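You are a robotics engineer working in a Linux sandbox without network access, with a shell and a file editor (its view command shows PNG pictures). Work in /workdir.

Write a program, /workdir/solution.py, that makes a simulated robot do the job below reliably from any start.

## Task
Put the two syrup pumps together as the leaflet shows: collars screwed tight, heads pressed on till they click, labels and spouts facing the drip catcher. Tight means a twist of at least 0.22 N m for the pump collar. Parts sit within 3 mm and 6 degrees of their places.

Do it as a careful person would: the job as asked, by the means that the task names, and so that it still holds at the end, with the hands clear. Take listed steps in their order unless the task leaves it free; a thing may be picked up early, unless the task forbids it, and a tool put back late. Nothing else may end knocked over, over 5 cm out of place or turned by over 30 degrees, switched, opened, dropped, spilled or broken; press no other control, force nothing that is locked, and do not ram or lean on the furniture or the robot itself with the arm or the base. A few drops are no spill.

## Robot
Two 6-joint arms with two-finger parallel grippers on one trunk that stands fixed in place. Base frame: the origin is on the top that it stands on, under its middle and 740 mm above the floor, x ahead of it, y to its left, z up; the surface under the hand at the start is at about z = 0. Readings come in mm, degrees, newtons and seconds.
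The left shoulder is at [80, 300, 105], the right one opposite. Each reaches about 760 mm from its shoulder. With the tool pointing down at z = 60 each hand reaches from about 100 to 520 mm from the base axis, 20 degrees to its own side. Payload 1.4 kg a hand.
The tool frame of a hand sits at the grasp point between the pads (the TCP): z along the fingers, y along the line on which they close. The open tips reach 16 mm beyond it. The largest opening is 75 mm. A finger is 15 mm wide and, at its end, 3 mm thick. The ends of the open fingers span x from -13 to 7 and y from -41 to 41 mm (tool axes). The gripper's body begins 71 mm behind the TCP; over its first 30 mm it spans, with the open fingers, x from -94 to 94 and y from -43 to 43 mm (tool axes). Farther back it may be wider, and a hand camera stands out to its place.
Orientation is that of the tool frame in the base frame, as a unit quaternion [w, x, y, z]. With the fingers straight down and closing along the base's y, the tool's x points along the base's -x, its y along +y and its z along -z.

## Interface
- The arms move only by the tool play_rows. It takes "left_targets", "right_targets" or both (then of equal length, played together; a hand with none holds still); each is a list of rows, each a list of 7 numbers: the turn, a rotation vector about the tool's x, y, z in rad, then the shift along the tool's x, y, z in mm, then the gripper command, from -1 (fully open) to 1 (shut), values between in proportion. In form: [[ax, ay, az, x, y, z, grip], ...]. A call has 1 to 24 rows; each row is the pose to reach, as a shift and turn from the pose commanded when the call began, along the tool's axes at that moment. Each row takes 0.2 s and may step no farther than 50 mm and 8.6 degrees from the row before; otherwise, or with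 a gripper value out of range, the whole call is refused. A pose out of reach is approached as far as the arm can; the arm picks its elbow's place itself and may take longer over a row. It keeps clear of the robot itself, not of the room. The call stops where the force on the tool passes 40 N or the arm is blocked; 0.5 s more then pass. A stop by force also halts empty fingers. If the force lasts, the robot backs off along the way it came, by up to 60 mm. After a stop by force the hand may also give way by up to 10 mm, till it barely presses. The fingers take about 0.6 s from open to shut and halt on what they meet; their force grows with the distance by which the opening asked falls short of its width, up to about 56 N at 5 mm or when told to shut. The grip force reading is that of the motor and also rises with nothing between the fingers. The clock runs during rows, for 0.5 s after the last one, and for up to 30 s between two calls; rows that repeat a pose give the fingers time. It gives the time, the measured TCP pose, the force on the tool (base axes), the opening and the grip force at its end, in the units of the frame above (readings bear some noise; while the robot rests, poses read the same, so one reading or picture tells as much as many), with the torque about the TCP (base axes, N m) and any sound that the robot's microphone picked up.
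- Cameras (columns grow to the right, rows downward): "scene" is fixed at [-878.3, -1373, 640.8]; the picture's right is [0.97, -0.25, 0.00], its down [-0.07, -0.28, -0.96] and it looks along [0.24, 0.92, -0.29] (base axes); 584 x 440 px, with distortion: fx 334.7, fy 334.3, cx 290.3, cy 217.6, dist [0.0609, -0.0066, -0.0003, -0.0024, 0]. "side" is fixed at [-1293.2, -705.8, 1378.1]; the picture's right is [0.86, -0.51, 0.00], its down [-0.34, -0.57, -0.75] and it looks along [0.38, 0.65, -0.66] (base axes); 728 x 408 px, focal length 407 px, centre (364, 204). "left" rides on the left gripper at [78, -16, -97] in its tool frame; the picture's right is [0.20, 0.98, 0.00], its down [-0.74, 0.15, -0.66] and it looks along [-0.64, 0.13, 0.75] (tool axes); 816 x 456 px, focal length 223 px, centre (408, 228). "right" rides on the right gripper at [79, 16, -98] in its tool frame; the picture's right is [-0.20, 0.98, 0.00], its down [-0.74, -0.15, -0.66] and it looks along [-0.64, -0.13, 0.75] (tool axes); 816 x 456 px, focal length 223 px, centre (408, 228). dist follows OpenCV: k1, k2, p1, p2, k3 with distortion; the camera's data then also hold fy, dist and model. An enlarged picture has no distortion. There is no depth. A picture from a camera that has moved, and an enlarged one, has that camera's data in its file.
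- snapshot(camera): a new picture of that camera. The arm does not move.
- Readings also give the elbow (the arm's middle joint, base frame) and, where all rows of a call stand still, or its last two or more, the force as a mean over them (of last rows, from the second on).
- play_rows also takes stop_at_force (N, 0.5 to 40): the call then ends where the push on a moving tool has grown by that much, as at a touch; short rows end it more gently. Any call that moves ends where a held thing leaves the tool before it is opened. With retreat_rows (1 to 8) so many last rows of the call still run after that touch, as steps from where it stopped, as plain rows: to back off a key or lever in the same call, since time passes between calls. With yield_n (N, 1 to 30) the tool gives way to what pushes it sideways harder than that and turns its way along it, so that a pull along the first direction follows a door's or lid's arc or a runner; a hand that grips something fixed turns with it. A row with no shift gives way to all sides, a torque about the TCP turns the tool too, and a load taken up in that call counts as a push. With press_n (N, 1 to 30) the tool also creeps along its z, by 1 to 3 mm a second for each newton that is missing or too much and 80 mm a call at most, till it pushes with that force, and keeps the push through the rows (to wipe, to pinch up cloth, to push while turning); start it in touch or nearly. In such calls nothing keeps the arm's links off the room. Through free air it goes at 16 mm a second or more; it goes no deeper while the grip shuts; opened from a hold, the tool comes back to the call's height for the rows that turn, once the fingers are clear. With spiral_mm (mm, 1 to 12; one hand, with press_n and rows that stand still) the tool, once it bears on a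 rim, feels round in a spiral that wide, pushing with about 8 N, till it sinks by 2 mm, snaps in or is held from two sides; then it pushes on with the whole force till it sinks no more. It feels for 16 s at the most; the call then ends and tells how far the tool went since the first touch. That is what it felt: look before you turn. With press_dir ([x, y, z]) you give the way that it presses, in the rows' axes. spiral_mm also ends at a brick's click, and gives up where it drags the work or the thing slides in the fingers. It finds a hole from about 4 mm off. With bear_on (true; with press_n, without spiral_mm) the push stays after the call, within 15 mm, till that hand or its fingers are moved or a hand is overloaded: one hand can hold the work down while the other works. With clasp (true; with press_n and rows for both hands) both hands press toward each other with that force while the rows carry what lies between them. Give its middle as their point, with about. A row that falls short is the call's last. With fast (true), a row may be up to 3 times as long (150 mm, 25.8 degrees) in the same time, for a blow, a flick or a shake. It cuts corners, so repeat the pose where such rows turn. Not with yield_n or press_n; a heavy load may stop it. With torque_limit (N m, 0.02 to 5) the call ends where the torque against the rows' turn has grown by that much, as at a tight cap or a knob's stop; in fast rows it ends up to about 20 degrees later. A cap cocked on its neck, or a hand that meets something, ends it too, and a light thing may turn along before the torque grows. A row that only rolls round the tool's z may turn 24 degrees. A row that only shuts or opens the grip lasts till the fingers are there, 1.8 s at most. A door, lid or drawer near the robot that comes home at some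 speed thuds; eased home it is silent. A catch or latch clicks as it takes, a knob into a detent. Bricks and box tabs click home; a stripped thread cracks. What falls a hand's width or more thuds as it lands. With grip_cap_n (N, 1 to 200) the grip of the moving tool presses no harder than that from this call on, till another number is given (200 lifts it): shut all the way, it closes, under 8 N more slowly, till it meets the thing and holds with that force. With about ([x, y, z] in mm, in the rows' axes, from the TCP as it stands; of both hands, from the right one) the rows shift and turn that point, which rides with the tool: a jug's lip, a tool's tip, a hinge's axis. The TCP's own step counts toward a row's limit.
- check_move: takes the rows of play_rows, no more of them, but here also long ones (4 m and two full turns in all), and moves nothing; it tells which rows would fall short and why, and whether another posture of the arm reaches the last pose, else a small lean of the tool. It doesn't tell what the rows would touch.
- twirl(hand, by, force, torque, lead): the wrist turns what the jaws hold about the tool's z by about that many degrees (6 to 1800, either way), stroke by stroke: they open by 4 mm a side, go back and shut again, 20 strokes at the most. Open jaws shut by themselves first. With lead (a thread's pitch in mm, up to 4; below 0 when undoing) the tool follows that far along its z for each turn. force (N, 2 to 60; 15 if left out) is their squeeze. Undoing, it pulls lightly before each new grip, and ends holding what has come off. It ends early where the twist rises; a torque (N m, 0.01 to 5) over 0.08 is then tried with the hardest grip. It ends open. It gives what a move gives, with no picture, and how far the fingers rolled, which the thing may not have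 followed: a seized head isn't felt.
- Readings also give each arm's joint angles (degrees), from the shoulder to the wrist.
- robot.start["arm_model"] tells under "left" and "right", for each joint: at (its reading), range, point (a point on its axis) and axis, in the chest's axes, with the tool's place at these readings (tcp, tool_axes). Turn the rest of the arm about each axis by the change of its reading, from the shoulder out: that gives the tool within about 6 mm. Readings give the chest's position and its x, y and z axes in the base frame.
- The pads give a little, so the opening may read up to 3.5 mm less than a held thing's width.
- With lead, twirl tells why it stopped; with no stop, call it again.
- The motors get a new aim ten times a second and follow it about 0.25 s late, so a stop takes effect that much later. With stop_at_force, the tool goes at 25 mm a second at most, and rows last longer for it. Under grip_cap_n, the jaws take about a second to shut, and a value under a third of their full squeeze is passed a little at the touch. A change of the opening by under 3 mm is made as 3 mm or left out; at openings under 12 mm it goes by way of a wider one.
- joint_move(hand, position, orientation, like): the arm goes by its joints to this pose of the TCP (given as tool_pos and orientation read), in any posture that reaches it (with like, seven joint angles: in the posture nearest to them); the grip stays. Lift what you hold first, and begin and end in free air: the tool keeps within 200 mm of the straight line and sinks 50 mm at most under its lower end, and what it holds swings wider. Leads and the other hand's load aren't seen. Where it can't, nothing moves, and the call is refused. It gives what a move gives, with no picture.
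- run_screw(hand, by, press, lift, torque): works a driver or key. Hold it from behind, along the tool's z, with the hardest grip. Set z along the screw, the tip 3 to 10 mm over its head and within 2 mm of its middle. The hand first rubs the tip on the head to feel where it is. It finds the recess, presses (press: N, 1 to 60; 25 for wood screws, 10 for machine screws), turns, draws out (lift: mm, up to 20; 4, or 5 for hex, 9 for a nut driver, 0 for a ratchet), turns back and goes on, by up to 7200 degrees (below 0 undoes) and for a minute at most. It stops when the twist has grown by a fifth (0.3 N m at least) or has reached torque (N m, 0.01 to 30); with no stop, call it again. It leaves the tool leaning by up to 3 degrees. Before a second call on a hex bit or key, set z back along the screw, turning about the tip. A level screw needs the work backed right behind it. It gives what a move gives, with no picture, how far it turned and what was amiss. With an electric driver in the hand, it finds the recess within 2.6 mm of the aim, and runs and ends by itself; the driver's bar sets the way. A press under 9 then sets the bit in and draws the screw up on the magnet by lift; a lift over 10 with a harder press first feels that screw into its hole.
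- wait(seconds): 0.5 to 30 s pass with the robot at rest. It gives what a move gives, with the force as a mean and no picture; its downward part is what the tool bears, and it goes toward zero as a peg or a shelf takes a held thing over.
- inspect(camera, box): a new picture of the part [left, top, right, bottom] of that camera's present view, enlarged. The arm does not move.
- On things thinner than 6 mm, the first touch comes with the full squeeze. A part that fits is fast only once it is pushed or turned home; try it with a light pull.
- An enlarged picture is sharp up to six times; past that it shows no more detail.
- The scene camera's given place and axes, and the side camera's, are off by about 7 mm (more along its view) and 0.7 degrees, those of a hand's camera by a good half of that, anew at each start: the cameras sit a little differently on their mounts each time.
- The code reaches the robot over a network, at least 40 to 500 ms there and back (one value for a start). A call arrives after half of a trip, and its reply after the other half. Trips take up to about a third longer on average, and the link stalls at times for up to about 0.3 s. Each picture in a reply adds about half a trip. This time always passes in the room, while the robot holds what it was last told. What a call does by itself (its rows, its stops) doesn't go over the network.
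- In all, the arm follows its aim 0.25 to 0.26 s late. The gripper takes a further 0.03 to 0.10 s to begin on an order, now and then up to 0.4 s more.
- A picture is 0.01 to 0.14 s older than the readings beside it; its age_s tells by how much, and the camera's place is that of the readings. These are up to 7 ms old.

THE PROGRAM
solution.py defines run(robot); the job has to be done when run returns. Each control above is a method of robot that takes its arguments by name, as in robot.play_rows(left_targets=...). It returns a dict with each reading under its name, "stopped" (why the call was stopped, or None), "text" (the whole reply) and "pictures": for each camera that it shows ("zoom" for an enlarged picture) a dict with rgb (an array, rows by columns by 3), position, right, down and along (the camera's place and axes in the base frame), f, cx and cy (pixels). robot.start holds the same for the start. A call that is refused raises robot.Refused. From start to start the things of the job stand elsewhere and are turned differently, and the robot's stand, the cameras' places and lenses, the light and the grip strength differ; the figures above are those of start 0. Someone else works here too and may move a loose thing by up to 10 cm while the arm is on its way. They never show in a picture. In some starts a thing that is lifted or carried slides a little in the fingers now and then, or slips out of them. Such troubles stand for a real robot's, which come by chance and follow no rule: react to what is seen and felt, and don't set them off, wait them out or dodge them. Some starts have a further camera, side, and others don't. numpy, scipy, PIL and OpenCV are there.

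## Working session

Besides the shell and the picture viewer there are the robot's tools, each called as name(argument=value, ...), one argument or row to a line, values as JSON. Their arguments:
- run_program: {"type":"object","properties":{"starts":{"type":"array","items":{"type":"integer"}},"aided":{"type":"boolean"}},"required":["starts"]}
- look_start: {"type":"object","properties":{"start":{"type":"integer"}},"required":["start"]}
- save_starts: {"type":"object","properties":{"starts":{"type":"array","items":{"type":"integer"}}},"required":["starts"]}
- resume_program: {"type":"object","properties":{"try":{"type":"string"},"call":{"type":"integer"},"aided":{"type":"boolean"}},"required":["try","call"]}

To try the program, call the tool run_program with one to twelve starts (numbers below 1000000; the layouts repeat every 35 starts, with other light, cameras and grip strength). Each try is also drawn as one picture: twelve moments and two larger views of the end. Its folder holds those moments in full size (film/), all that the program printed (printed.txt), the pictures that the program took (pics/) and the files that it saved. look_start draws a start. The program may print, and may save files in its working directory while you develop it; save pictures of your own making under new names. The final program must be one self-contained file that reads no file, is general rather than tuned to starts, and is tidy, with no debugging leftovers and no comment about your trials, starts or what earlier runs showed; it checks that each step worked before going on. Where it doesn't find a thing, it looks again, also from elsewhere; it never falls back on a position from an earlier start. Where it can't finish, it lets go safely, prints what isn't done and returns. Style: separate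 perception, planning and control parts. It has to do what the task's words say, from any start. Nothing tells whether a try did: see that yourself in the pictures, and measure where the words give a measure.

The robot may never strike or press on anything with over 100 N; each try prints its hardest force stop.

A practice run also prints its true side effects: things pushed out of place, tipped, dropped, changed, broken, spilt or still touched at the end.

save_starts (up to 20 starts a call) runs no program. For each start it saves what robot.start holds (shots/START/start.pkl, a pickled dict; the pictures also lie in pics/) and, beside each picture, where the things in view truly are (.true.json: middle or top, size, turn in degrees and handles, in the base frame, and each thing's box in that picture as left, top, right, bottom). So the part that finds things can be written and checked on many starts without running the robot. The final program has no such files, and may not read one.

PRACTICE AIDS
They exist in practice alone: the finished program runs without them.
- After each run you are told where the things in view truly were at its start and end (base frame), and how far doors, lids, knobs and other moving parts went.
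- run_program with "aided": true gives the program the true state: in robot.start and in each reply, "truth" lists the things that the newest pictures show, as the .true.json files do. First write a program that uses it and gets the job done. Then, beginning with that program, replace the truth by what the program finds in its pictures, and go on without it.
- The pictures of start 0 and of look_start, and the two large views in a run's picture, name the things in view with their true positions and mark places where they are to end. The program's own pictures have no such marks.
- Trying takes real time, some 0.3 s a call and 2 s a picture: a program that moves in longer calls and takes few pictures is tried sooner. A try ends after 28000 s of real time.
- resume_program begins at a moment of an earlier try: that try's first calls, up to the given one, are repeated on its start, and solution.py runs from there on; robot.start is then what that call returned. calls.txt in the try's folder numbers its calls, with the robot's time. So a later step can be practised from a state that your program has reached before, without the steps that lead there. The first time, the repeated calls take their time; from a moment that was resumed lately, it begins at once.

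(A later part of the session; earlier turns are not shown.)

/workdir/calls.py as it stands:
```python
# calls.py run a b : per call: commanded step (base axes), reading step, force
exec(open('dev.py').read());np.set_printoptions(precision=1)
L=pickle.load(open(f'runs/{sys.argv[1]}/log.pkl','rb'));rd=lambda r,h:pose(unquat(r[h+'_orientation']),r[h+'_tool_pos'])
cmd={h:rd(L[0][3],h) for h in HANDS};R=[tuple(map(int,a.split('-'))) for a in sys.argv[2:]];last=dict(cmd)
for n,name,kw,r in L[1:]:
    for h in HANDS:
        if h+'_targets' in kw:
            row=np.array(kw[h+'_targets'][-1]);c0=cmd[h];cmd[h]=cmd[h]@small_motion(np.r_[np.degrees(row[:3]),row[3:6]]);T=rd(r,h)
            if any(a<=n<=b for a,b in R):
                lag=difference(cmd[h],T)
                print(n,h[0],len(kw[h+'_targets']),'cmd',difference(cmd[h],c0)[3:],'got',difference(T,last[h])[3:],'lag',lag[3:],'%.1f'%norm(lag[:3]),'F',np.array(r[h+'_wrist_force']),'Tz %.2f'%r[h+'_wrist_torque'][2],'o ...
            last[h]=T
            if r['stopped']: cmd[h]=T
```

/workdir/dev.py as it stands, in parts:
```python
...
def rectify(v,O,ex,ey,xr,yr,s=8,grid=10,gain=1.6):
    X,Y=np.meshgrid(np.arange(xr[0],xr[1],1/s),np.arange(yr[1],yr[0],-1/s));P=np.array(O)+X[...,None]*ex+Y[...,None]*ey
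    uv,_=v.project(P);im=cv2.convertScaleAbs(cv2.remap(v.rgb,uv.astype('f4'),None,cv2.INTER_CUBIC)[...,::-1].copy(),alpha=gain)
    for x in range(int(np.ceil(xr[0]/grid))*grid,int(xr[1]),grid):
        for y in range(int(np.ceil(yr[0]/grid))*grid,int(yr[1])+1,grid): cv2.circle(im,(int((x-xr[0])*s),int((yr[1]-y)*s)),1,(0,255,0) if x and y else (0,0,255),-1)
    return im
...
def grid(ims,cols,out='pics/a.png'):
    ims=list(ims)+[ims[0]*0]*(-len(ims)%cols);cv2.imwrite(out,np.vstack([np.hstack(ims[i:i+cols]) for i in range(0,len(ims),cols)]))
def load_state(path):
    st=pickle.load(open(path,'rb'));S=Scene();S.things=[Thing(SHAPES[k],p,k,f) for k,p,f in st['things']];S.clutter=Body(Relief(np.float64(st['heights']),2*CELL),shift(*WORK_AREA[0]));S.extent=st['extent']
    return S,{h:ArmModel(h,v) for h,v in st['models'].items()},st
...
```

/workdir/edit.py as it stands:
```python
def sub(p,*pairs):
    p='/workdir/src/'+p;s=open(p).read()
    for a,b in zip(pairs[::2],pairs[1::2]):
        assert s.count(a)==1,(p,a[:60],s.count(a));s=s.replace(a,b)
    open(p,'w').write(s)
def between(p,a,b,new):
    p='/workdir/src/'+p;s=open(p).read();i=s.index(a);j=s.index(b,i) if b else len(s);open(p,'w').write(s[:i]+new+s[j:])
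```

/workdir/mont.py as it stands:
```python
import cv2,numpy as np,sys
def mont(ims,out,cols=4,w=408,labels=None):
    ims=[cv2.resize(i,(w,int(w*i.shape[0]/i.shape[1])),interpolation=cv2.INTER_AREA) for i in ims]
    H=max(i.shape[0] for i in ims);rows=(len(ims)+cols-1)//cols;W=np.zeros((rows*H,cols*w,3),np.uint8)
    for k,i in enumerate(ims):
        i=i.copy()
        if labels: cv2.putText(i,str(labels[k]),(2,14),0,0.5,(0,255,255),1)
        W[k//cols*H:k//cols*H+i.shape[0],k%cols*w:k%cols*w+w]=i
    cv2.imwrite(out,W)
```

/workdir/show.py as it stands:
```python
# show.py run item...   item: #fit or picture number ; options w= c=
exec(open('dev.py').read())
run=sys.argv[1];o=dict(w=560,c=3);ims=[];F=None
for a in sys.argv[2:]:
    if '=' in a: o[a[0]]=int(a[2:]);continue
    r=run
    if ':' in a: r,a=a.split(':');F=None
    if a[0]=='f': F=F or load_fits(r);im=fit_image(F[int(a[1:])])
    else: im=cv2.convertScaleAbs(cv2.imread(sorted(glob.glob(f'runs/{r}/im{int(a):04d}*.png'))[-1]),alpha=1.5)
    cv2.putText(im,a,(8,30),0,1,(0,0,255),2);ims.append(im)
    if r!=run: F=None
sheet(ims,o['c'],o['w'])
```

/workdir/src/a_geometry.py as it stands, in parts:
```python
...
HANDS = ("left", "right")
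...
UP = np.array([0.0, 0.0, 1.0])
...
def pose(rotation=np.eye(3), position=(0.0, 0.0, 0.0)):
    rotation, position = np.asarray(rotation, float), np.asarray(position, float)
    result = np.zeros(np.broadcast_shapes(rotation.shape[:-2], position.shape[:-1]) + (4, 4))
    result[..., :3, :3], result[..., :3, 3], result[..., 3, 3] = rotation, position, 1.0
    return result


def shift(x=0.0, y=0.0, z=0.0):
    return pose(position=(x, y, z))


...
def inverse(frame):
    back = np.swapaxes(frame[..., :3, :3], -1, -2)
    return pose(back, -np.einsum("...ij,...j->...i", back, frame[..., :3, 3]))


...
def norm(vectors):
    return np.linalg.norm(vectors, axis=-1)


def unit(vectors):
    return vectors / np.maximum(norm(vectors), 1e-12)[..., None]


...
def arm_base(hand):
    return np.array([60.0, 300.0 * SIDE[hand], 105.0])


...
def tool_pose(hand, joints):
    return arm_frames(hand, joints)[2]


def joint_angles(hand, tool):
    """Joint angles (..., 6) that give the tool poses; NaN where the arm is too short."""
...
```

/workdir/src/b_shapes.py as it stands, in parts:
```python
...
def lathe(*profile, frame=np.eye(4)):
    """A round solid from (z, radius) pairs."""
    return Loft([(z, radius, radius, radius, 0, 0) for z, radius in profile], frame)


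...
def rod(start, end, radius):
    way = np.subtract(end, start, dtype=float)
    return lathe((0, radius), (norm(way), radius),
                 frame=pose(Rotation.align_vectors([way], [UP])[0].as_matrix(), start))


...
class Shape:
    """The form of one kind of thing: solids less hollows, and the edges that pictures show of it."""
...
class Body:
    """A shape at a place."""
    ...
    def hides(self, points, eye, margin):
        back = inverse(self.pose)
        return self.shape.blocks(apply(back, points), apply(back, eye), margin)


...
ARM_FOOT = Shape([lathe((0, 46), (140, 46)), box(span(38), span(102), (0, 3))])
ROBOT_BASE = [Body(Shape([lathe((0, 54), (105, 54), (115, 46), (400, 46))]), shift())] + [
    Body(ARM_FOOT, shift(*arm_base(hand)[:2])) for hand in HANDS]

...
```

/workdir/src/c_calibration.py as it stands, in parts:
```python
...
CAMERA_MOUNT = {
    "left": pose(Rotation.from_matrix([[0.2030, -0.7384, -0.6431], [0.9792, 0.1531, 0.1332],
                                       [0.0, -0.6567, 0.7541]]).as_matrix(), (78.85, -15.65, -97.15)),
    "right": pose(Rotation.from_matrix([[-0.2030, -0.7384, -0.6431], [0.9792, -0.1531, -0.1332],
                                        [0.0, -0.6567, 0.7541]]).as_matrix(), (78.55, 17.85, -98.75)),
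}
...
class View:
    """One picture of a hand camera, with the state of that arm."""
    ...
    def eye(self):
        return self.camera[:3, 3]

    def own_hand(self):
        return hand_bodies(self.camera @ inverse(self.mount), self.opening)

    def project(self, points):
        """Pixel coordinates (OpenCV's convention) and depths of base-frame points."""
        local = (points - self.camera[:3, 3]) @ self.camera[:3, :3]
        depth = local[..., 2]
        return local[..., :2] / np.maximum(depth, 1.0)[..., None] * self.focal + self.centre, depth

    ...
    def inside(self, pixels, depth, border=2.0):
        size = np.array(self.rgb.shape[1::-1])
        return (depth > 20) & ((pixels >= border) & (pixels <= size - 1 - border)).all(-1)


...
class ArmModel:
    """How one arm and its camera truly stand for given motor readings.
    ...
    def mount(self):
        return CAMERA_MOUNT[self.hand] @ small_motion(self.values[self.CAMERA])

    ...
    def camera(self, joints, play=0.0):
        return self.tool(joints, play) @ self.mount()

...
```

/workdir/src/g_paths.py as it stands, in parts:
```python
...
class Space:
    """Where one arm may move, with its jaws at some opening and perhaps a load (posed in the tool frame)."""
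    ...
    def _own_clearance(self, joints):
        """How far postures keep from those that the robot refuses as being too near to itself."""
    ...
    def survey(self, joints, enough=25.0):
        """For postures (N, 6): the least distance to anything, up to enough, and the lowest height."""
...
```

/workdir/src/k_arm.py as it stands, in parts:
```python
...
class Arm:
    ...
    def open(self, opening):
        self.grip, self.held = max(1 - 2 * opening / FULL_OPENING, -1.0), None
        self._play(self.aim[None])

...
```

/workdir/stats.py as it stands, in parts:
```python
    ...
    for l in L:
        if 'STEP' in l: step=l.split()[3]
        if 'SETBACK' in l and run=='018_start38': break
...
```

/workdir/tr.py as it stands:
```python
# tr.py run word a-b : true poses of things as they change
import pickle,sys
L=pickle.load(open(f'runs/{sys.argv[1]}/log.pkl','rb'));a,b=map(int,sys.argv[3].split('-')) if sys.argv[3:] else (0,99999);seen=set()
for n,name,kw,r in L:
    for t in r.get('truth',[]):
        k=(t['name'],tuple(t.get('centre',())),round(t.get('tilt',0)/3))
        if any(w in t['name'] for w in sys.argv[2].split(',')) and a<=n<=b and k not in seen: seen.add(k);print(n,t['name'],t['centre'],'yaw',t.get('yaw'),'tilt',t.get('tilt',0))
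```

```bash
cd /workdir && export OMP_NUM_THREADS=1 && sed -i "s/if 'STEP' in l:/if ' STEP ' in l and l[0]!=' ':/" stats.py && python3 stats.py 018 > /tmp/o.txt; head -22 /tmp/o.txt; tail -n +23 /tmp/o.txt | wc -l; tail -n +23 /tmp/o.txt | sed 's/start//; s/measure/m/; s/ call / c/' | paste -sd';' | cut -c1-6000
```

```text
('held', 'barrel') 77 [0.64 0.69 0.75]
('held', 'catcher') 33 [0.61 0.64 0.69]
('held', 'collar') 61 [0.76 0.82 0.86]
('held', 'head') 65 [0.72 0.75 0.81]
('held', 'jar') 82 [0.63 0.72 0.77]
('held', 'plunger') 64 [0.69 0.71 0.79]
('held', 'spring') 76 [0.67 0.69 0.75]
('measure', 'barrel') 245 [0.66 0.74 0.82]
('measure', 'catcher') 33 [0.64 0.68 0.74]
('measure', 'collar') 251 [0.73 0.77 0.84]
('measure', 'head') 95 [0.61 0.79 0.84]
('measure', 'jar') 343 [0.   0.53 0.67]
('measure', 'plunger') 132 [0.59 0.67 0.76]
('measure', 'spring') 64 [0.55 0.61 0.66]
('measure', 'stand') 98 [0.   0.62 0.72]
rests jar 22 side [0.87 2.  ] z [-1.4 -0.1  0.8]
rests barrel 21 side [0.78 1.53] z [-4.1 -0.4  2.1]
rests plunger 20 side [1.1  2.33] z [-1.3  -0.15  0.8 ]
rests collar 19 side [0.61 2.59] z [0.1 0.6 1.4]
rests head 16 side [0.92 2.14] z [0.4  1.05 1.6 ]
start35 605 t928 blocked plunger [  0.2  -0.1   0.1  -0.9  -0.1 145.6]
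start35 step 4 call 272 measure jar s0.00 n0 f43
53
35 step 4 c279 m jar s0.00 n0 f46;35 step 5 c344 m jar s0.00 n0 f54;35 step 5 c352 m jar s0.00 n0 f57;36 575 t935 blocked spring [  0.5   0.    0.2  -0.8   1.2 147.8];36 604 t973 blocked spring [ -0.   -0.5   0.3  -0.4   0.6 147.4];36 step 3 c234 m stand s0.00 n0 f35;36 step 3 c240 m stand s0.00 n0 f38;36 step 4 c314 m jar s0.00 n0 f52;36 step 4 c319 m jar s0.00 n0 f55;36 step 5 c423 m jar s0.00 n0 f63;36 step 5 c431 m jar s0.00 n0 f67;38 step 4 c223 m jar s0.00 n0 f34;38 step 4 c229 m jar s0.00 n0 f37;39 step 5 c365 m jar s0.00 n0 f54;39 step 5 c372 m jar s0.00 n0 f57;39 step 15 c1162 m head s0.02 n183 f169;40 step 4 c257 m jar s0.00 n0 f41;40 step 5 c354 m jar s0.00 n0 f53;40 step 5 c362 m jar s0.00 n0 f56;40 step 15 c1125 m head s0.04 n183 f162;41 431 t629 blocked spring [  0.3  -0.5  -0.3   1.7  -0.4 144.9];41 459 t660 blocked spring [  0.5  -0.6   0.2   2.5  -0.1 145. ];41 485 t689 blocked spring [  0.2  -0.5  -0.1  -0.1  -1.6 144.8];41 516 t723 blocked spring [  0.2  -0.2  -0.    1.7  -1.1 146. ];41 547 t758 blocked spring [  0.4  -0.7   0.1   1.2   1.4 145.5];41 578 t792 blocked spring [ -0.2  -0.5   0.1   0.2  -1.  145.7];41 step 3 c178 m stand s0.00 n0 f24;41 step 3 c183 m stand s0.00 n0 f27;41 step 3 c190 m stand s0.00 n0 f30;41 step 3 c192 m stand s0.00 n0 f32;41 step 3 c195 m stand s0.00 n0 f34;41 step 4 c238 m jar s0.00 n0 f41;41 step 4 c245 m jar s0.00 n0 f44;41 step 5 c334 m jar s0.00 n0 f51;41 step 5 c339 m jar s0.00 n0 f54;42 556 t819 blocked plunger [ -0.   -0.4  -0.1  -0.8  -0.2 146.8];42 893 t1272 blocked collar [  0.   -0.4   0.    0.2   1.1 135.6];43 step 5 c349 m jar s0.00 n0 f57;43 step 5 c354 m jar s0.00 n0 f60;43 step 15 c1101 m plunger s0.44 n109 f190;44 step 4 c250 m jar s0.00 n0 f37;44 step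 4 c254 m jar s0.00 n0 f41;44 step 5 c353 m jar s0.00 n0 f54;44 step 5 c360 m jar s0.00 n0 f57;45 step 3 c184 m stand s0.00 n0 f25;45 step 3 c195 m stand s0.00 n0 f30;45 step 4 c272 m jar s0.00 n0 f44;45 step 4 c278 m jar s0.00 n0 f47;45 step 5 c340 m jar s0.00 n0 f54;45 step 5 c348 m jar s0.00 n0 f57;46 step 5 c290 m jar s0.00 n0 f39;46 step 5 c297 m jar s0.00 n0 f42;46 step 10 c526 m collar s0.04 n182 f87
```

```bash
cd /workdir && export OMP_NUM_THREADS=1 && cat >> dev.py <<'P'
def wide_views(run,k=0):
    L=pickle.load(open(f'runs/{run}/log.pkl','rb'));S,M,st=load_state(f'runs/{run}/state_{k}.pkl');V=[]
    for n,name,kw,d in L:
        if name=='snapshot':
            h=kw['camera'];p=d['pictures'][h];T=pose(Rotation.from_matrix(np.c_[p['right'],p['down'],p['along']]).as_matrix(),p['position']);q=joint_angles(h,T@inverse(CAMERA_MOUNT[h]))
            v=View(h,cv2.imread(f'runs/{run}/im{n:04d}{h}.png')[...,::-1].copy(),p['f'],np.array([p['cx'],p['cy']])-.5,q,0,75,M[h].camera(q,0),M[h].mount());v.n=n;V.append(v)
    return V
P
python3 - <<'P'
exec(open('dev.py').read())
c=[]
for run in('018_start40','018_start46','018_start38','018_start39'):
    for v in wide_views(run):
        uv,d=v.project(np.array([[0,0,0.],[0,0,200]]))
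        if v.inside(uv,d,20).all() and not any(b.hides(np.array([[0,0,20.],[0,0,120]]),v.eye,15).any() for b in v.own_hand()): c.append((v.eye[2]/norm(v.eye[:2])+norm(v.eye)/400,run,v))
ims=[]
for _,run,v in sorted(c,key=lambda a:a[0])[:4]:
    ex=unit(np.cross(UP,v.eye));ims.append(rectify(v,(0,0,0),ex,UP,(-80,80),(-60,330),s=2.5,grid=20,gain=2));print(run,v.n,v.eye)
grid(ims,4)
P
```

```text
018_start40 1128 [ 198.02 -256.87  255.07]
```

View /workdir/pics/a.png

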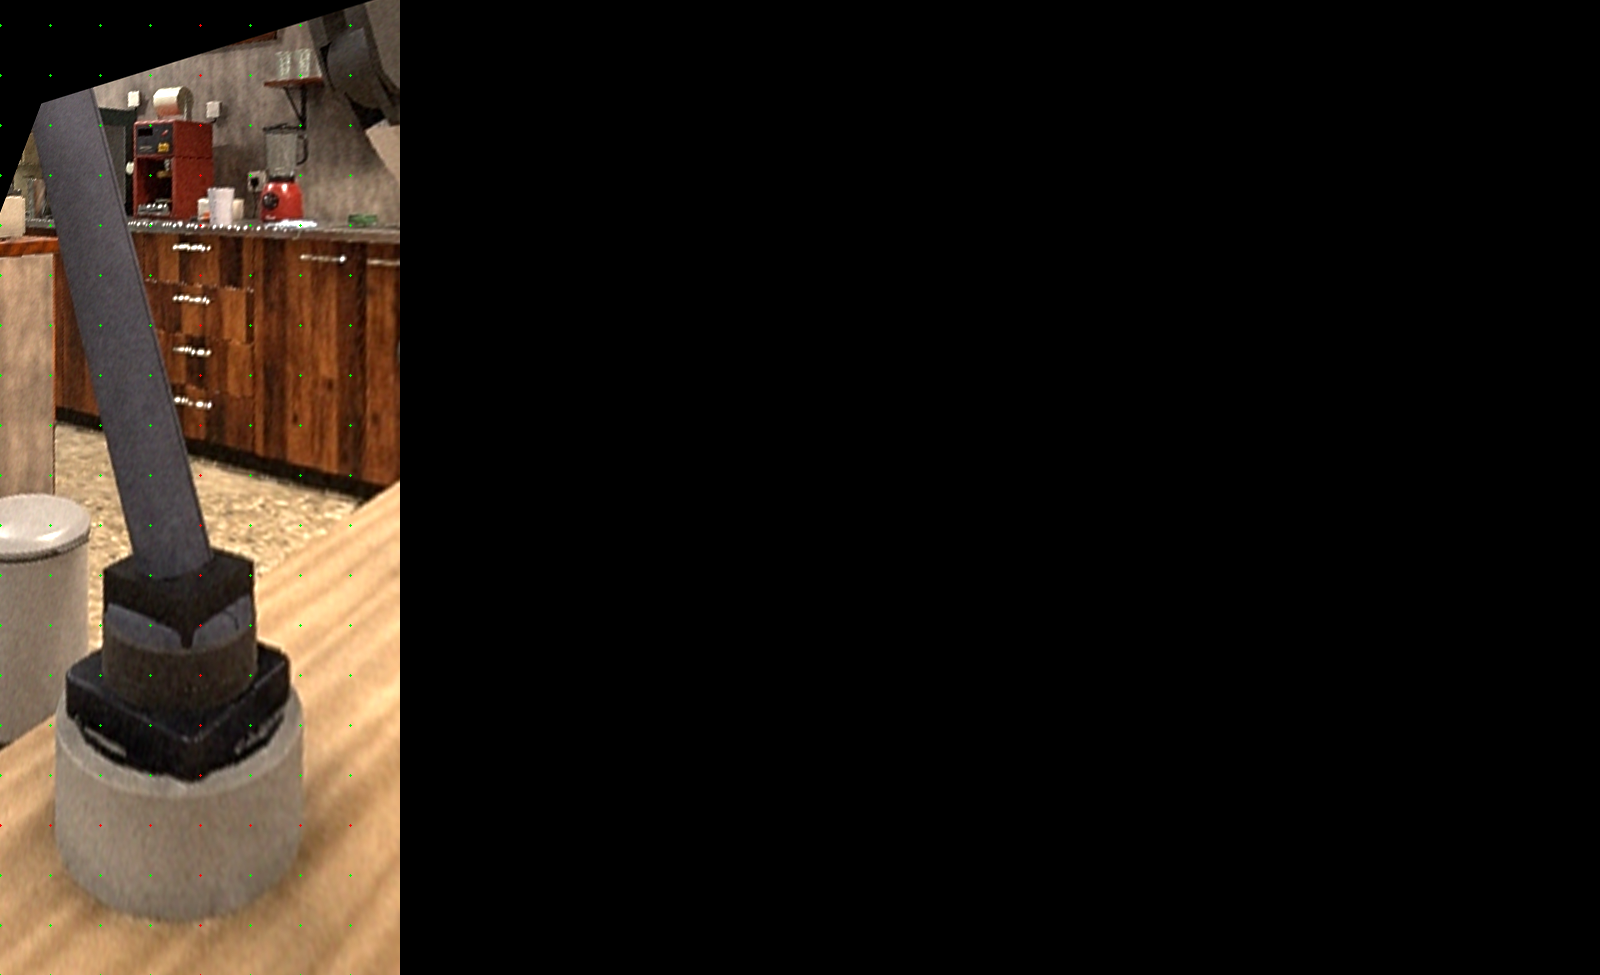

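```bash
cd /workdir && export OMP_NUM_THREADS=1 && python3 - <<'P'
exec(open('edit.py').read())
sub('b_shapes.py','''ROBOT_BASE = [Body(Shape([lathe((0, 54), (105, 54), (115, 46), (400, 46))]), shift())] + [
    Body(ARM_FOOT, shift(*arm_base(hand)[:2])) for hand in HANDS]''','''TRUNK = Shape([lathe((0, 57), (62, 57), (75, 44), (108, 44)), rod((0, 0, 100), (-80, 0, 400), 32)])
ROBOT_BASE = [Body(TRUNK, shift())] + [Body(ARM_FOOT, shift(*arm_base(hand)[:2])) for hand in HANDS]''')
P
python3 - <<'P'
exec(open('dev.py').read())
D=pickle.load(open('pics/body.pkl','rb'));F,y=pickle.load(open('pics/body2.pkl','rb'));back={12:0,11:27,10:55,9:80};ok=[];bad=[]
for (h,o,T,r,s),f in zip(D,F):
    m=ArmModel(h);m.tool=lambda q,p=0,h=h:tool_pose(h,q);sp=Space(m,ROBOT_BASE,o,floor=-99);q=joint_angles(h,T)[None];c=sp.survey(q)[0][0]
    (bad if r else ok).append(c)
    if r and c>2: print(h,o,T[:3,3].round(),r,s,'clear %.0f own %.0f'%(c,sp._own_clearance(q)[0]),f[2::3].round())
ok=np.array(ok);print(len(bad),len(ok),(ok<.8).sum(),(ok<-5).sum())
P
python3 pl.py 018_start37:0:catcher 018_start35:11:collar
```

```text
right 75 [107. -87.  40.] 9 20.0 clear 5 own 5 [ 32.  48. 128.]
left 45 [208. 183.  34.] 10 13.0 clear 5 own 5 [154. 151. 229.]
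right 45 [  -5. -181.   21.] 12 8.0 clear 2 own 2 [ 40.  47. 134.]
right 45 [  18. -159.   34.] 12 5.0 clear 4 own 4 [ 39.  37. 122.]
left 75 [185. 458.  27.] 12 7.0 clear 7 own 7 [359. 368. 409.]
left 75 [ 174. -218.   20.] 12 12.0 clear 4 own 4 [151.  88.  49.]
right 75 [  50. -119.   22.] 12 3.0 clear 8 own 8 [ 9. 21. 97.]
right 45 [ 191. -104.   23.] 12 4.0 clear 4 own 4 [ 89.  79. 105.]
left 22 [130.  63.  32.] 9 4.0 clear 12 own 12 [ 48.  36. 109.]
right 22 [  32. -158.   25.] 12 5.0 clear 5 own 5 [ 59.  48. 116.]
121 1540 82 23
catcher [ 96. -51.   8.] lean 1 start [9 1] [0.2 2.6] end [24 30] [0.6 0.6] direct 1.1 ('left', True) 0s
collar [ 29. 142.  17.] lean 0 start [ 2 10] [4.6 0.1] end [12 14] [0.1 0.1] direct 0.1 ('right', True) 1s
```

```bash
cd /workdir && export OMP_NUM_THREADS=1 && for s in 35 36 39 40 41 42 43 44 45 46; do grep -B1 -E "CHECKPOINT (6|7)$" runs/018_start$s/notes.txt | grep measure | cut -c1-90 | sed "s/^/$s /"; done; grep -B12 -A25 "SETBACK the spring" runs/018_start43/notes.txt | grep -E "^[0-9]" | cut -c1-130;  grep -B6 -A25 "SETBACK the fingers" runs/018_start39/notes.txt | grep -E "^[0-9]" | cut -c1-130
```

```text
35 472 t751 #71 measure spring s0.60 n77 d[ 0.2 -0.   0.  -0.4 -1.2 -2. ] at [351.8  51.   87
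35 512 t804 #84 measure spring s0.69 n105 d[-0.9 -0.5 -0.   0.2  1.7  5.6] at [341.  -39.2  9
36 539 t880 #82 measure spring s0.62 n77 d[ 0.1 -0.1  0.  -0.6 -0.5 -1.6] at [ 448.5 -141.1  
36 629 t1003 #105 measure spring s0.64 n77 d[-0.1 -0.2  0.  -0.8  0.2  1.1] at [ 539.6 -124.8
39 502 t763 #69 measure spring s0.64 n77 d[ 0.2 -0.   0.  -0.3 -0.7 -0.5] at [444.4 430.6  88
39 559 t847 #86 measure spring s0.62 n104 d[-1.   0.4  0.   0.3  0.6  3.8] at [423.5 341.1  9
40 458 t773 #68 measure spring s0.64 n105 d[-0.9  0.3  0.   0.7 -0.2  2.8] at [315.9 251.4  9
40 502 t839 #79 measure spring s0.64 n97 d[ 0.2  0.1 -0.   0.1 -0.7  1. ] at [407.6 255.6  90
41 610 t825 #104 measure spring s0.70 n103 d[-0.8  0.6  0.  -1.6 -1.7  5.7] at [403.3  20.6  
41 656 t887 #119 measure spring s0.61 n77 d[ 0.1  0.2  0.   0.7 -0.3 -0.1] at [406.8 -68.4  8
42 418 t638 #61 measure spring s0.64 n77 d[ 0.2 -0.1  0.  -0.4 -0.7  0.3] at [267.7 149.2  89
42 458 t691 #72 measure spring s0.68 n77 d[ 0.  -0.1  0.  -0.6 -0.  -1. ] at [359.4 153.7  88
43 443 t760 #75 measure spring s0.62 n108 d[-0.   0.8 -0.   0.4 -0.6  4.1] at [419.8 244.6  9
43 481 t817 #90 measure spring s0.66 n99 d[-1.2  0.7  0.  -0.4  0.9  8.6] at [408.  151.8  98
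44 501 t919 #72 measure spring s0.69 n92 d[ 0.1  0.6  0.   1.7 -0.2  3.7] at [421.8  52.   94
44 546 t994 #84 measure spring s0.76 n102 d[-0.5 -0.9 -0.   1.9  1.5  5.3] at [422.9 -43.7  9
45 435 t677 #69 measure spring s0.61 n77 d[-0.1 -0.1  0.  -0.4  0.3 -0.7] at [395.1 130.9  89
45 481 t744 #81 measure spring s0.62 n77 d[-0.4  0.  -0.  -0.1  1.4  2.1] at [401.2  39.3  89
46 381 t683 #54 measure spring s0.68 n103 d[ 0.2 -0.1 -0.  -1.2  0.8  2.8] at [319.4 209.7  9
46 420 t747 #65 measure spring s0.67 n77 d[ 0.1  0.2  0.   0.9 -0.3 -0.3] at [411.3 226.9  89
457 t784 #78 held spring s0.66 n84 d[ 0.3 -0.4 -0.  -1.4 -0.3 -0.6] at [400.3  41.7  21.4]
457 t784 #79 held spring s0.67 n76 d[ 0.  -0.  -0.  -2.5  0.   0.8] at [401.9  42.2  20.7]
459 t789 #80 held spring s0.72 n76 d[-0.   0.1 -0.1 -0.   0.2  0.6] at [402.  142.5 175.2]
460 t789 #81 measure honey jar s0.51 n116 d[-0.1  0.3  0.7 -0.1  1.2 -0.3] at [408.2 152.3   7.9]
460 t789 #82 measure honey jar s0.54 n112 d[-0.2  0.4  0.7 -0.2  1.1 -0.4] at [408.  152.2   7.9]
461 t789 #83 measure barrel s0.76 n123 d[ 0.2 -0.2  0.  -0.3 -0.3 -0.2] at [408.9 152.5  24. ]
468 t799 #84 held spring s0.75 n78 d[-0.2 -0.1  0.1 -0.3  0.1 -0.2] at [408.8 152.4 167.4]
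469 t799 #85 measure honey jar s0.51 n119 d[-0.1  0.1  0.2  0.6  0.   0.2] at [408.5 152.1   8.1]
469 t799 #86 measure honey jar s0.55 n116 d[-0.   0.2  0.   0.5 -0.   0.2] at [408.3 152.1   8.1]
470 t799 #87 measure barrel s0.74 n121 d[ 0.1 -0.2  0.  -0.3 -0.3 -0.1] at [408.8 152.   24.3]
473 t805 over spring [ -0.    0.    0.1   0.2  -0.3 156.1]
474 t806   lower left 18.5 asked 16.1 push 0.0 side [ 1.  -0.2] strain [ 1.7 -0.2 -2.5]
475 t809 SETBACK the spring slipped out of the fingers^^^^^^^^^^^^^^^^^^^^^^^^^^^^^^^^^^^^^^^^^^^
478 t813 STEP 7 fit the spring of the honey jar
480 t817 #88 measure barrel s0.75 n212 d[-0.2  0.3  0.   0.5  0.2  0.9] at [408.4 152.1  25.3]
481 t817 #89 measure spring s0.49 n97 d[-0.6  0.6  0.  -0.2  0.4 -0.4] at [408.3 151.5  89.2]
481 t817 #90 measure spring s0.66 n99 d[-1.2  0.7  0.  -0.4  0.9  8.6] at [408.  151.8  98.2]
481 t817 CHECKPOINT 7
481 t817 STEP 8 fit the plunger of the brown jar
481 t817 move plunger left tilt 30 final True
484 t824 #91 measure plunger s0.70 n221 d[ 0.4  0.   0.  -0.2 -0.4 -1. ] at [220.6 410.3   7.6]
486 t827 #92 measure plunger s0.69 n220 d[ 0.3  0.  -0.  -0.4  0.4  0. ] at [220.2 410.9   7.6]
488 t832 gripped 7.0 of 8.0 miss 0.6
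490 t834 #93 held plunger s0.70 n186 d[ 0.2 -1.5 -0.1 -0.2 -0.4  1. ] at [219.8 412.4  28.9]
492 t839 #94 held plunger s0.81 n184 d[-0.1 -0.5  0.1 -0.4 -0.1  0.2] at [419.9 246.4 170.9]
502 t763 CHECKPOINT 6
502 t763 STEP 7 fit the spring of the honey jar
502 t763 move spring left tilt 30 final True
506 t773 #70 measure spring s0.70 n170 d[ 0.1 -0.2  0.   0.3  0.9  0.7] at [240.6 214.9   1.2]
510 t778 #71 measure spring s0.67 n172 d[ 0.  -0.1 -0.   0.2 -0.4  0.5] at [240.9 214.5   1.7]
513 t784 gripped 0.4 of 14.0 miss 1.8
513 t784 SETBACK the fingers missed the spring    ~^^
524 t800 doubted []
524 t800 found spring s1.49 lean 88 at [236.8 185.5   6.8]
524 t800 searched around [240.8 214.5]: missing []
524 t800 STEP 7 fit the spring of the honey jar
524 t800 move spring left tilt 80 final True
527 t806 #72 measure spring s0.53 n161 d[ 1.3 -0.1  0.8  0.1 -0.4 -2.1] at [236.5 170.6   3.7]
527 t806 #73 measure spring s0.30 n161 d[ 5.8 -0.2  0.5 -7.6  0.3  2. ] at [228.7 171.4   6.8]
530 t809 #74 measure spring s0.53 n163 d[-0.6  0.   0.2 -0.2  0.4  0.4] at [236.3 171.1   4.2]
530 t809 #75 measure spring s0.46 n161 d[ 1.3 -0.   5.2  0.8  0.4  0.2] at [238.6 171.1   3.6]
533 t815 gripped 13.6 of 14.0 miss 1.5
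```

```bash
cd /workdir && export OMP_NUM_THREADS=1 && python3 tr.py 018_start39 spring 500-526; python3 calls.py 018_start39 507-514;  python3 calls.py 018_start43 472-477; python3 show.py 018_start35 f71 f84 018_start41:f104 018_start44:f84 018_start45:f69 018_start46:f54 w=540 c=3
```

```text
500 pump spring [434.0, 428.0, 107.0] yaw -39.0 tilt 0
506 pump spring [232.0, 211.0, 15.0] yaw -132.0 tilt 0
513 pump spring [229.0, 202.0, 16.0] yaw -74.0 tilt 13
514 pump spring [228.0, 183.0, 7.0] yaw -1.0 tilt 90
507 l 5 cmd [ -0.1 -12.5 -23.4] got [ -1.5 -11.6 -23.5] lag [ 0.3  0.7 -1.4] 0.2 F [ 0.3  1.1 -0.1] Tz 0.01 o 30.0  
508 l 3 cmd [ 0.2  0.5 -1. ] got [0.1 0.3 0. ] lag [ 0.4  0.9 -2.4] 0.5 F [0.2 0.4 0.2] Tz 0.02 o 30.0  
509 l 3 cmd [ 0.5  1.3 -1. ] got [ 0.7  0.3 -0.7] lag [ 0.2  1.9 -2.8] 0.5 F [-0.3 -0.6  1.3] Tz 0.00 o 30.0  
511 l 6 cmd [  0.4 -13.1 -23.6] got [  0.6 -11.7 -23.2] lag [-0.   0.5 -3.2] 0.4 F [-0.2  1.4  0.5] Tz -0.01 o 30.0  
512 l 3 cmd [-0.9 -2.  -0.8] got [-0.7 -1.5 -1.1] lag [-0.2  0.  -2.9] 0.4 F [0.5 0.3 1.5] Tz -0.02 o 30.0  
513 l 1 cmd [0. 0. 0.] got [-0.9  0.  -1.6] lag [ 0.7  0.  -1.3] 0.2 F [-0.4  0.6 -0.2] Tz -0.03 o 0.4  
514 l 2 cmd [-0.7 -0.   1.3] got [-0.3  0.   0.2] lag [ 0.3  0.  -0.2] 0.0 F [1.5 0.2 0.2] Tz -0.02 o 0.4  
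472 l 3 cmd [0.1 0.4 1.5] got [-0.1 -0.1 -0.1] lag [ 6.3  7.2 -1.2] 1.5 F [-1.1  0.  -0.3] Tz -0.03 o 11.7  
473 l 3 cmd [-0.1 -0.1  1.6] got [0.3 0.1 2.3] lag [ 5.8  7.  -1.9] 1.3 F [ 0.   0.6 -1.5] Tz 0.01 o 11.7  
474 l 3 cmd [-0.1  0.5 -2.9] got [ 0.7  0.1 -0.6] lag [ 5.   7.4 -4.3] 1.3 F [ 0.2 -1.6  1.8] Tz 0.03 o 11.7  
475 l 3 cmd [-3.3  0.8 -5.3] got [-3.7  0.6 -5.1] lag [ 5.4  7.6 -4.5] 1.4 F [-0.3 -0.6  0.4] Tz -0.01 o 0.0 stopped in row 3 (left hand): the held thing left the tool;  stopped in row 3 (left hand): the held thing left the tool; the commanded pose is now the measured one
476 l 2 cmd [ 0. -0.  0.] got [0. 0. 0.] lag [ 0. -0.  0.] 0.0 F [ 0.6 -0.3  0. ] Tz -0.01 o 0.0  
477 l 1 cmd [0. 0. 0.] got [-0.2 -0.3  0. ] lag [0.2 0.3 0. ] 0.0 F [ 0.2  0.5 -0.1] Tz 0.00 o 17.9  
```

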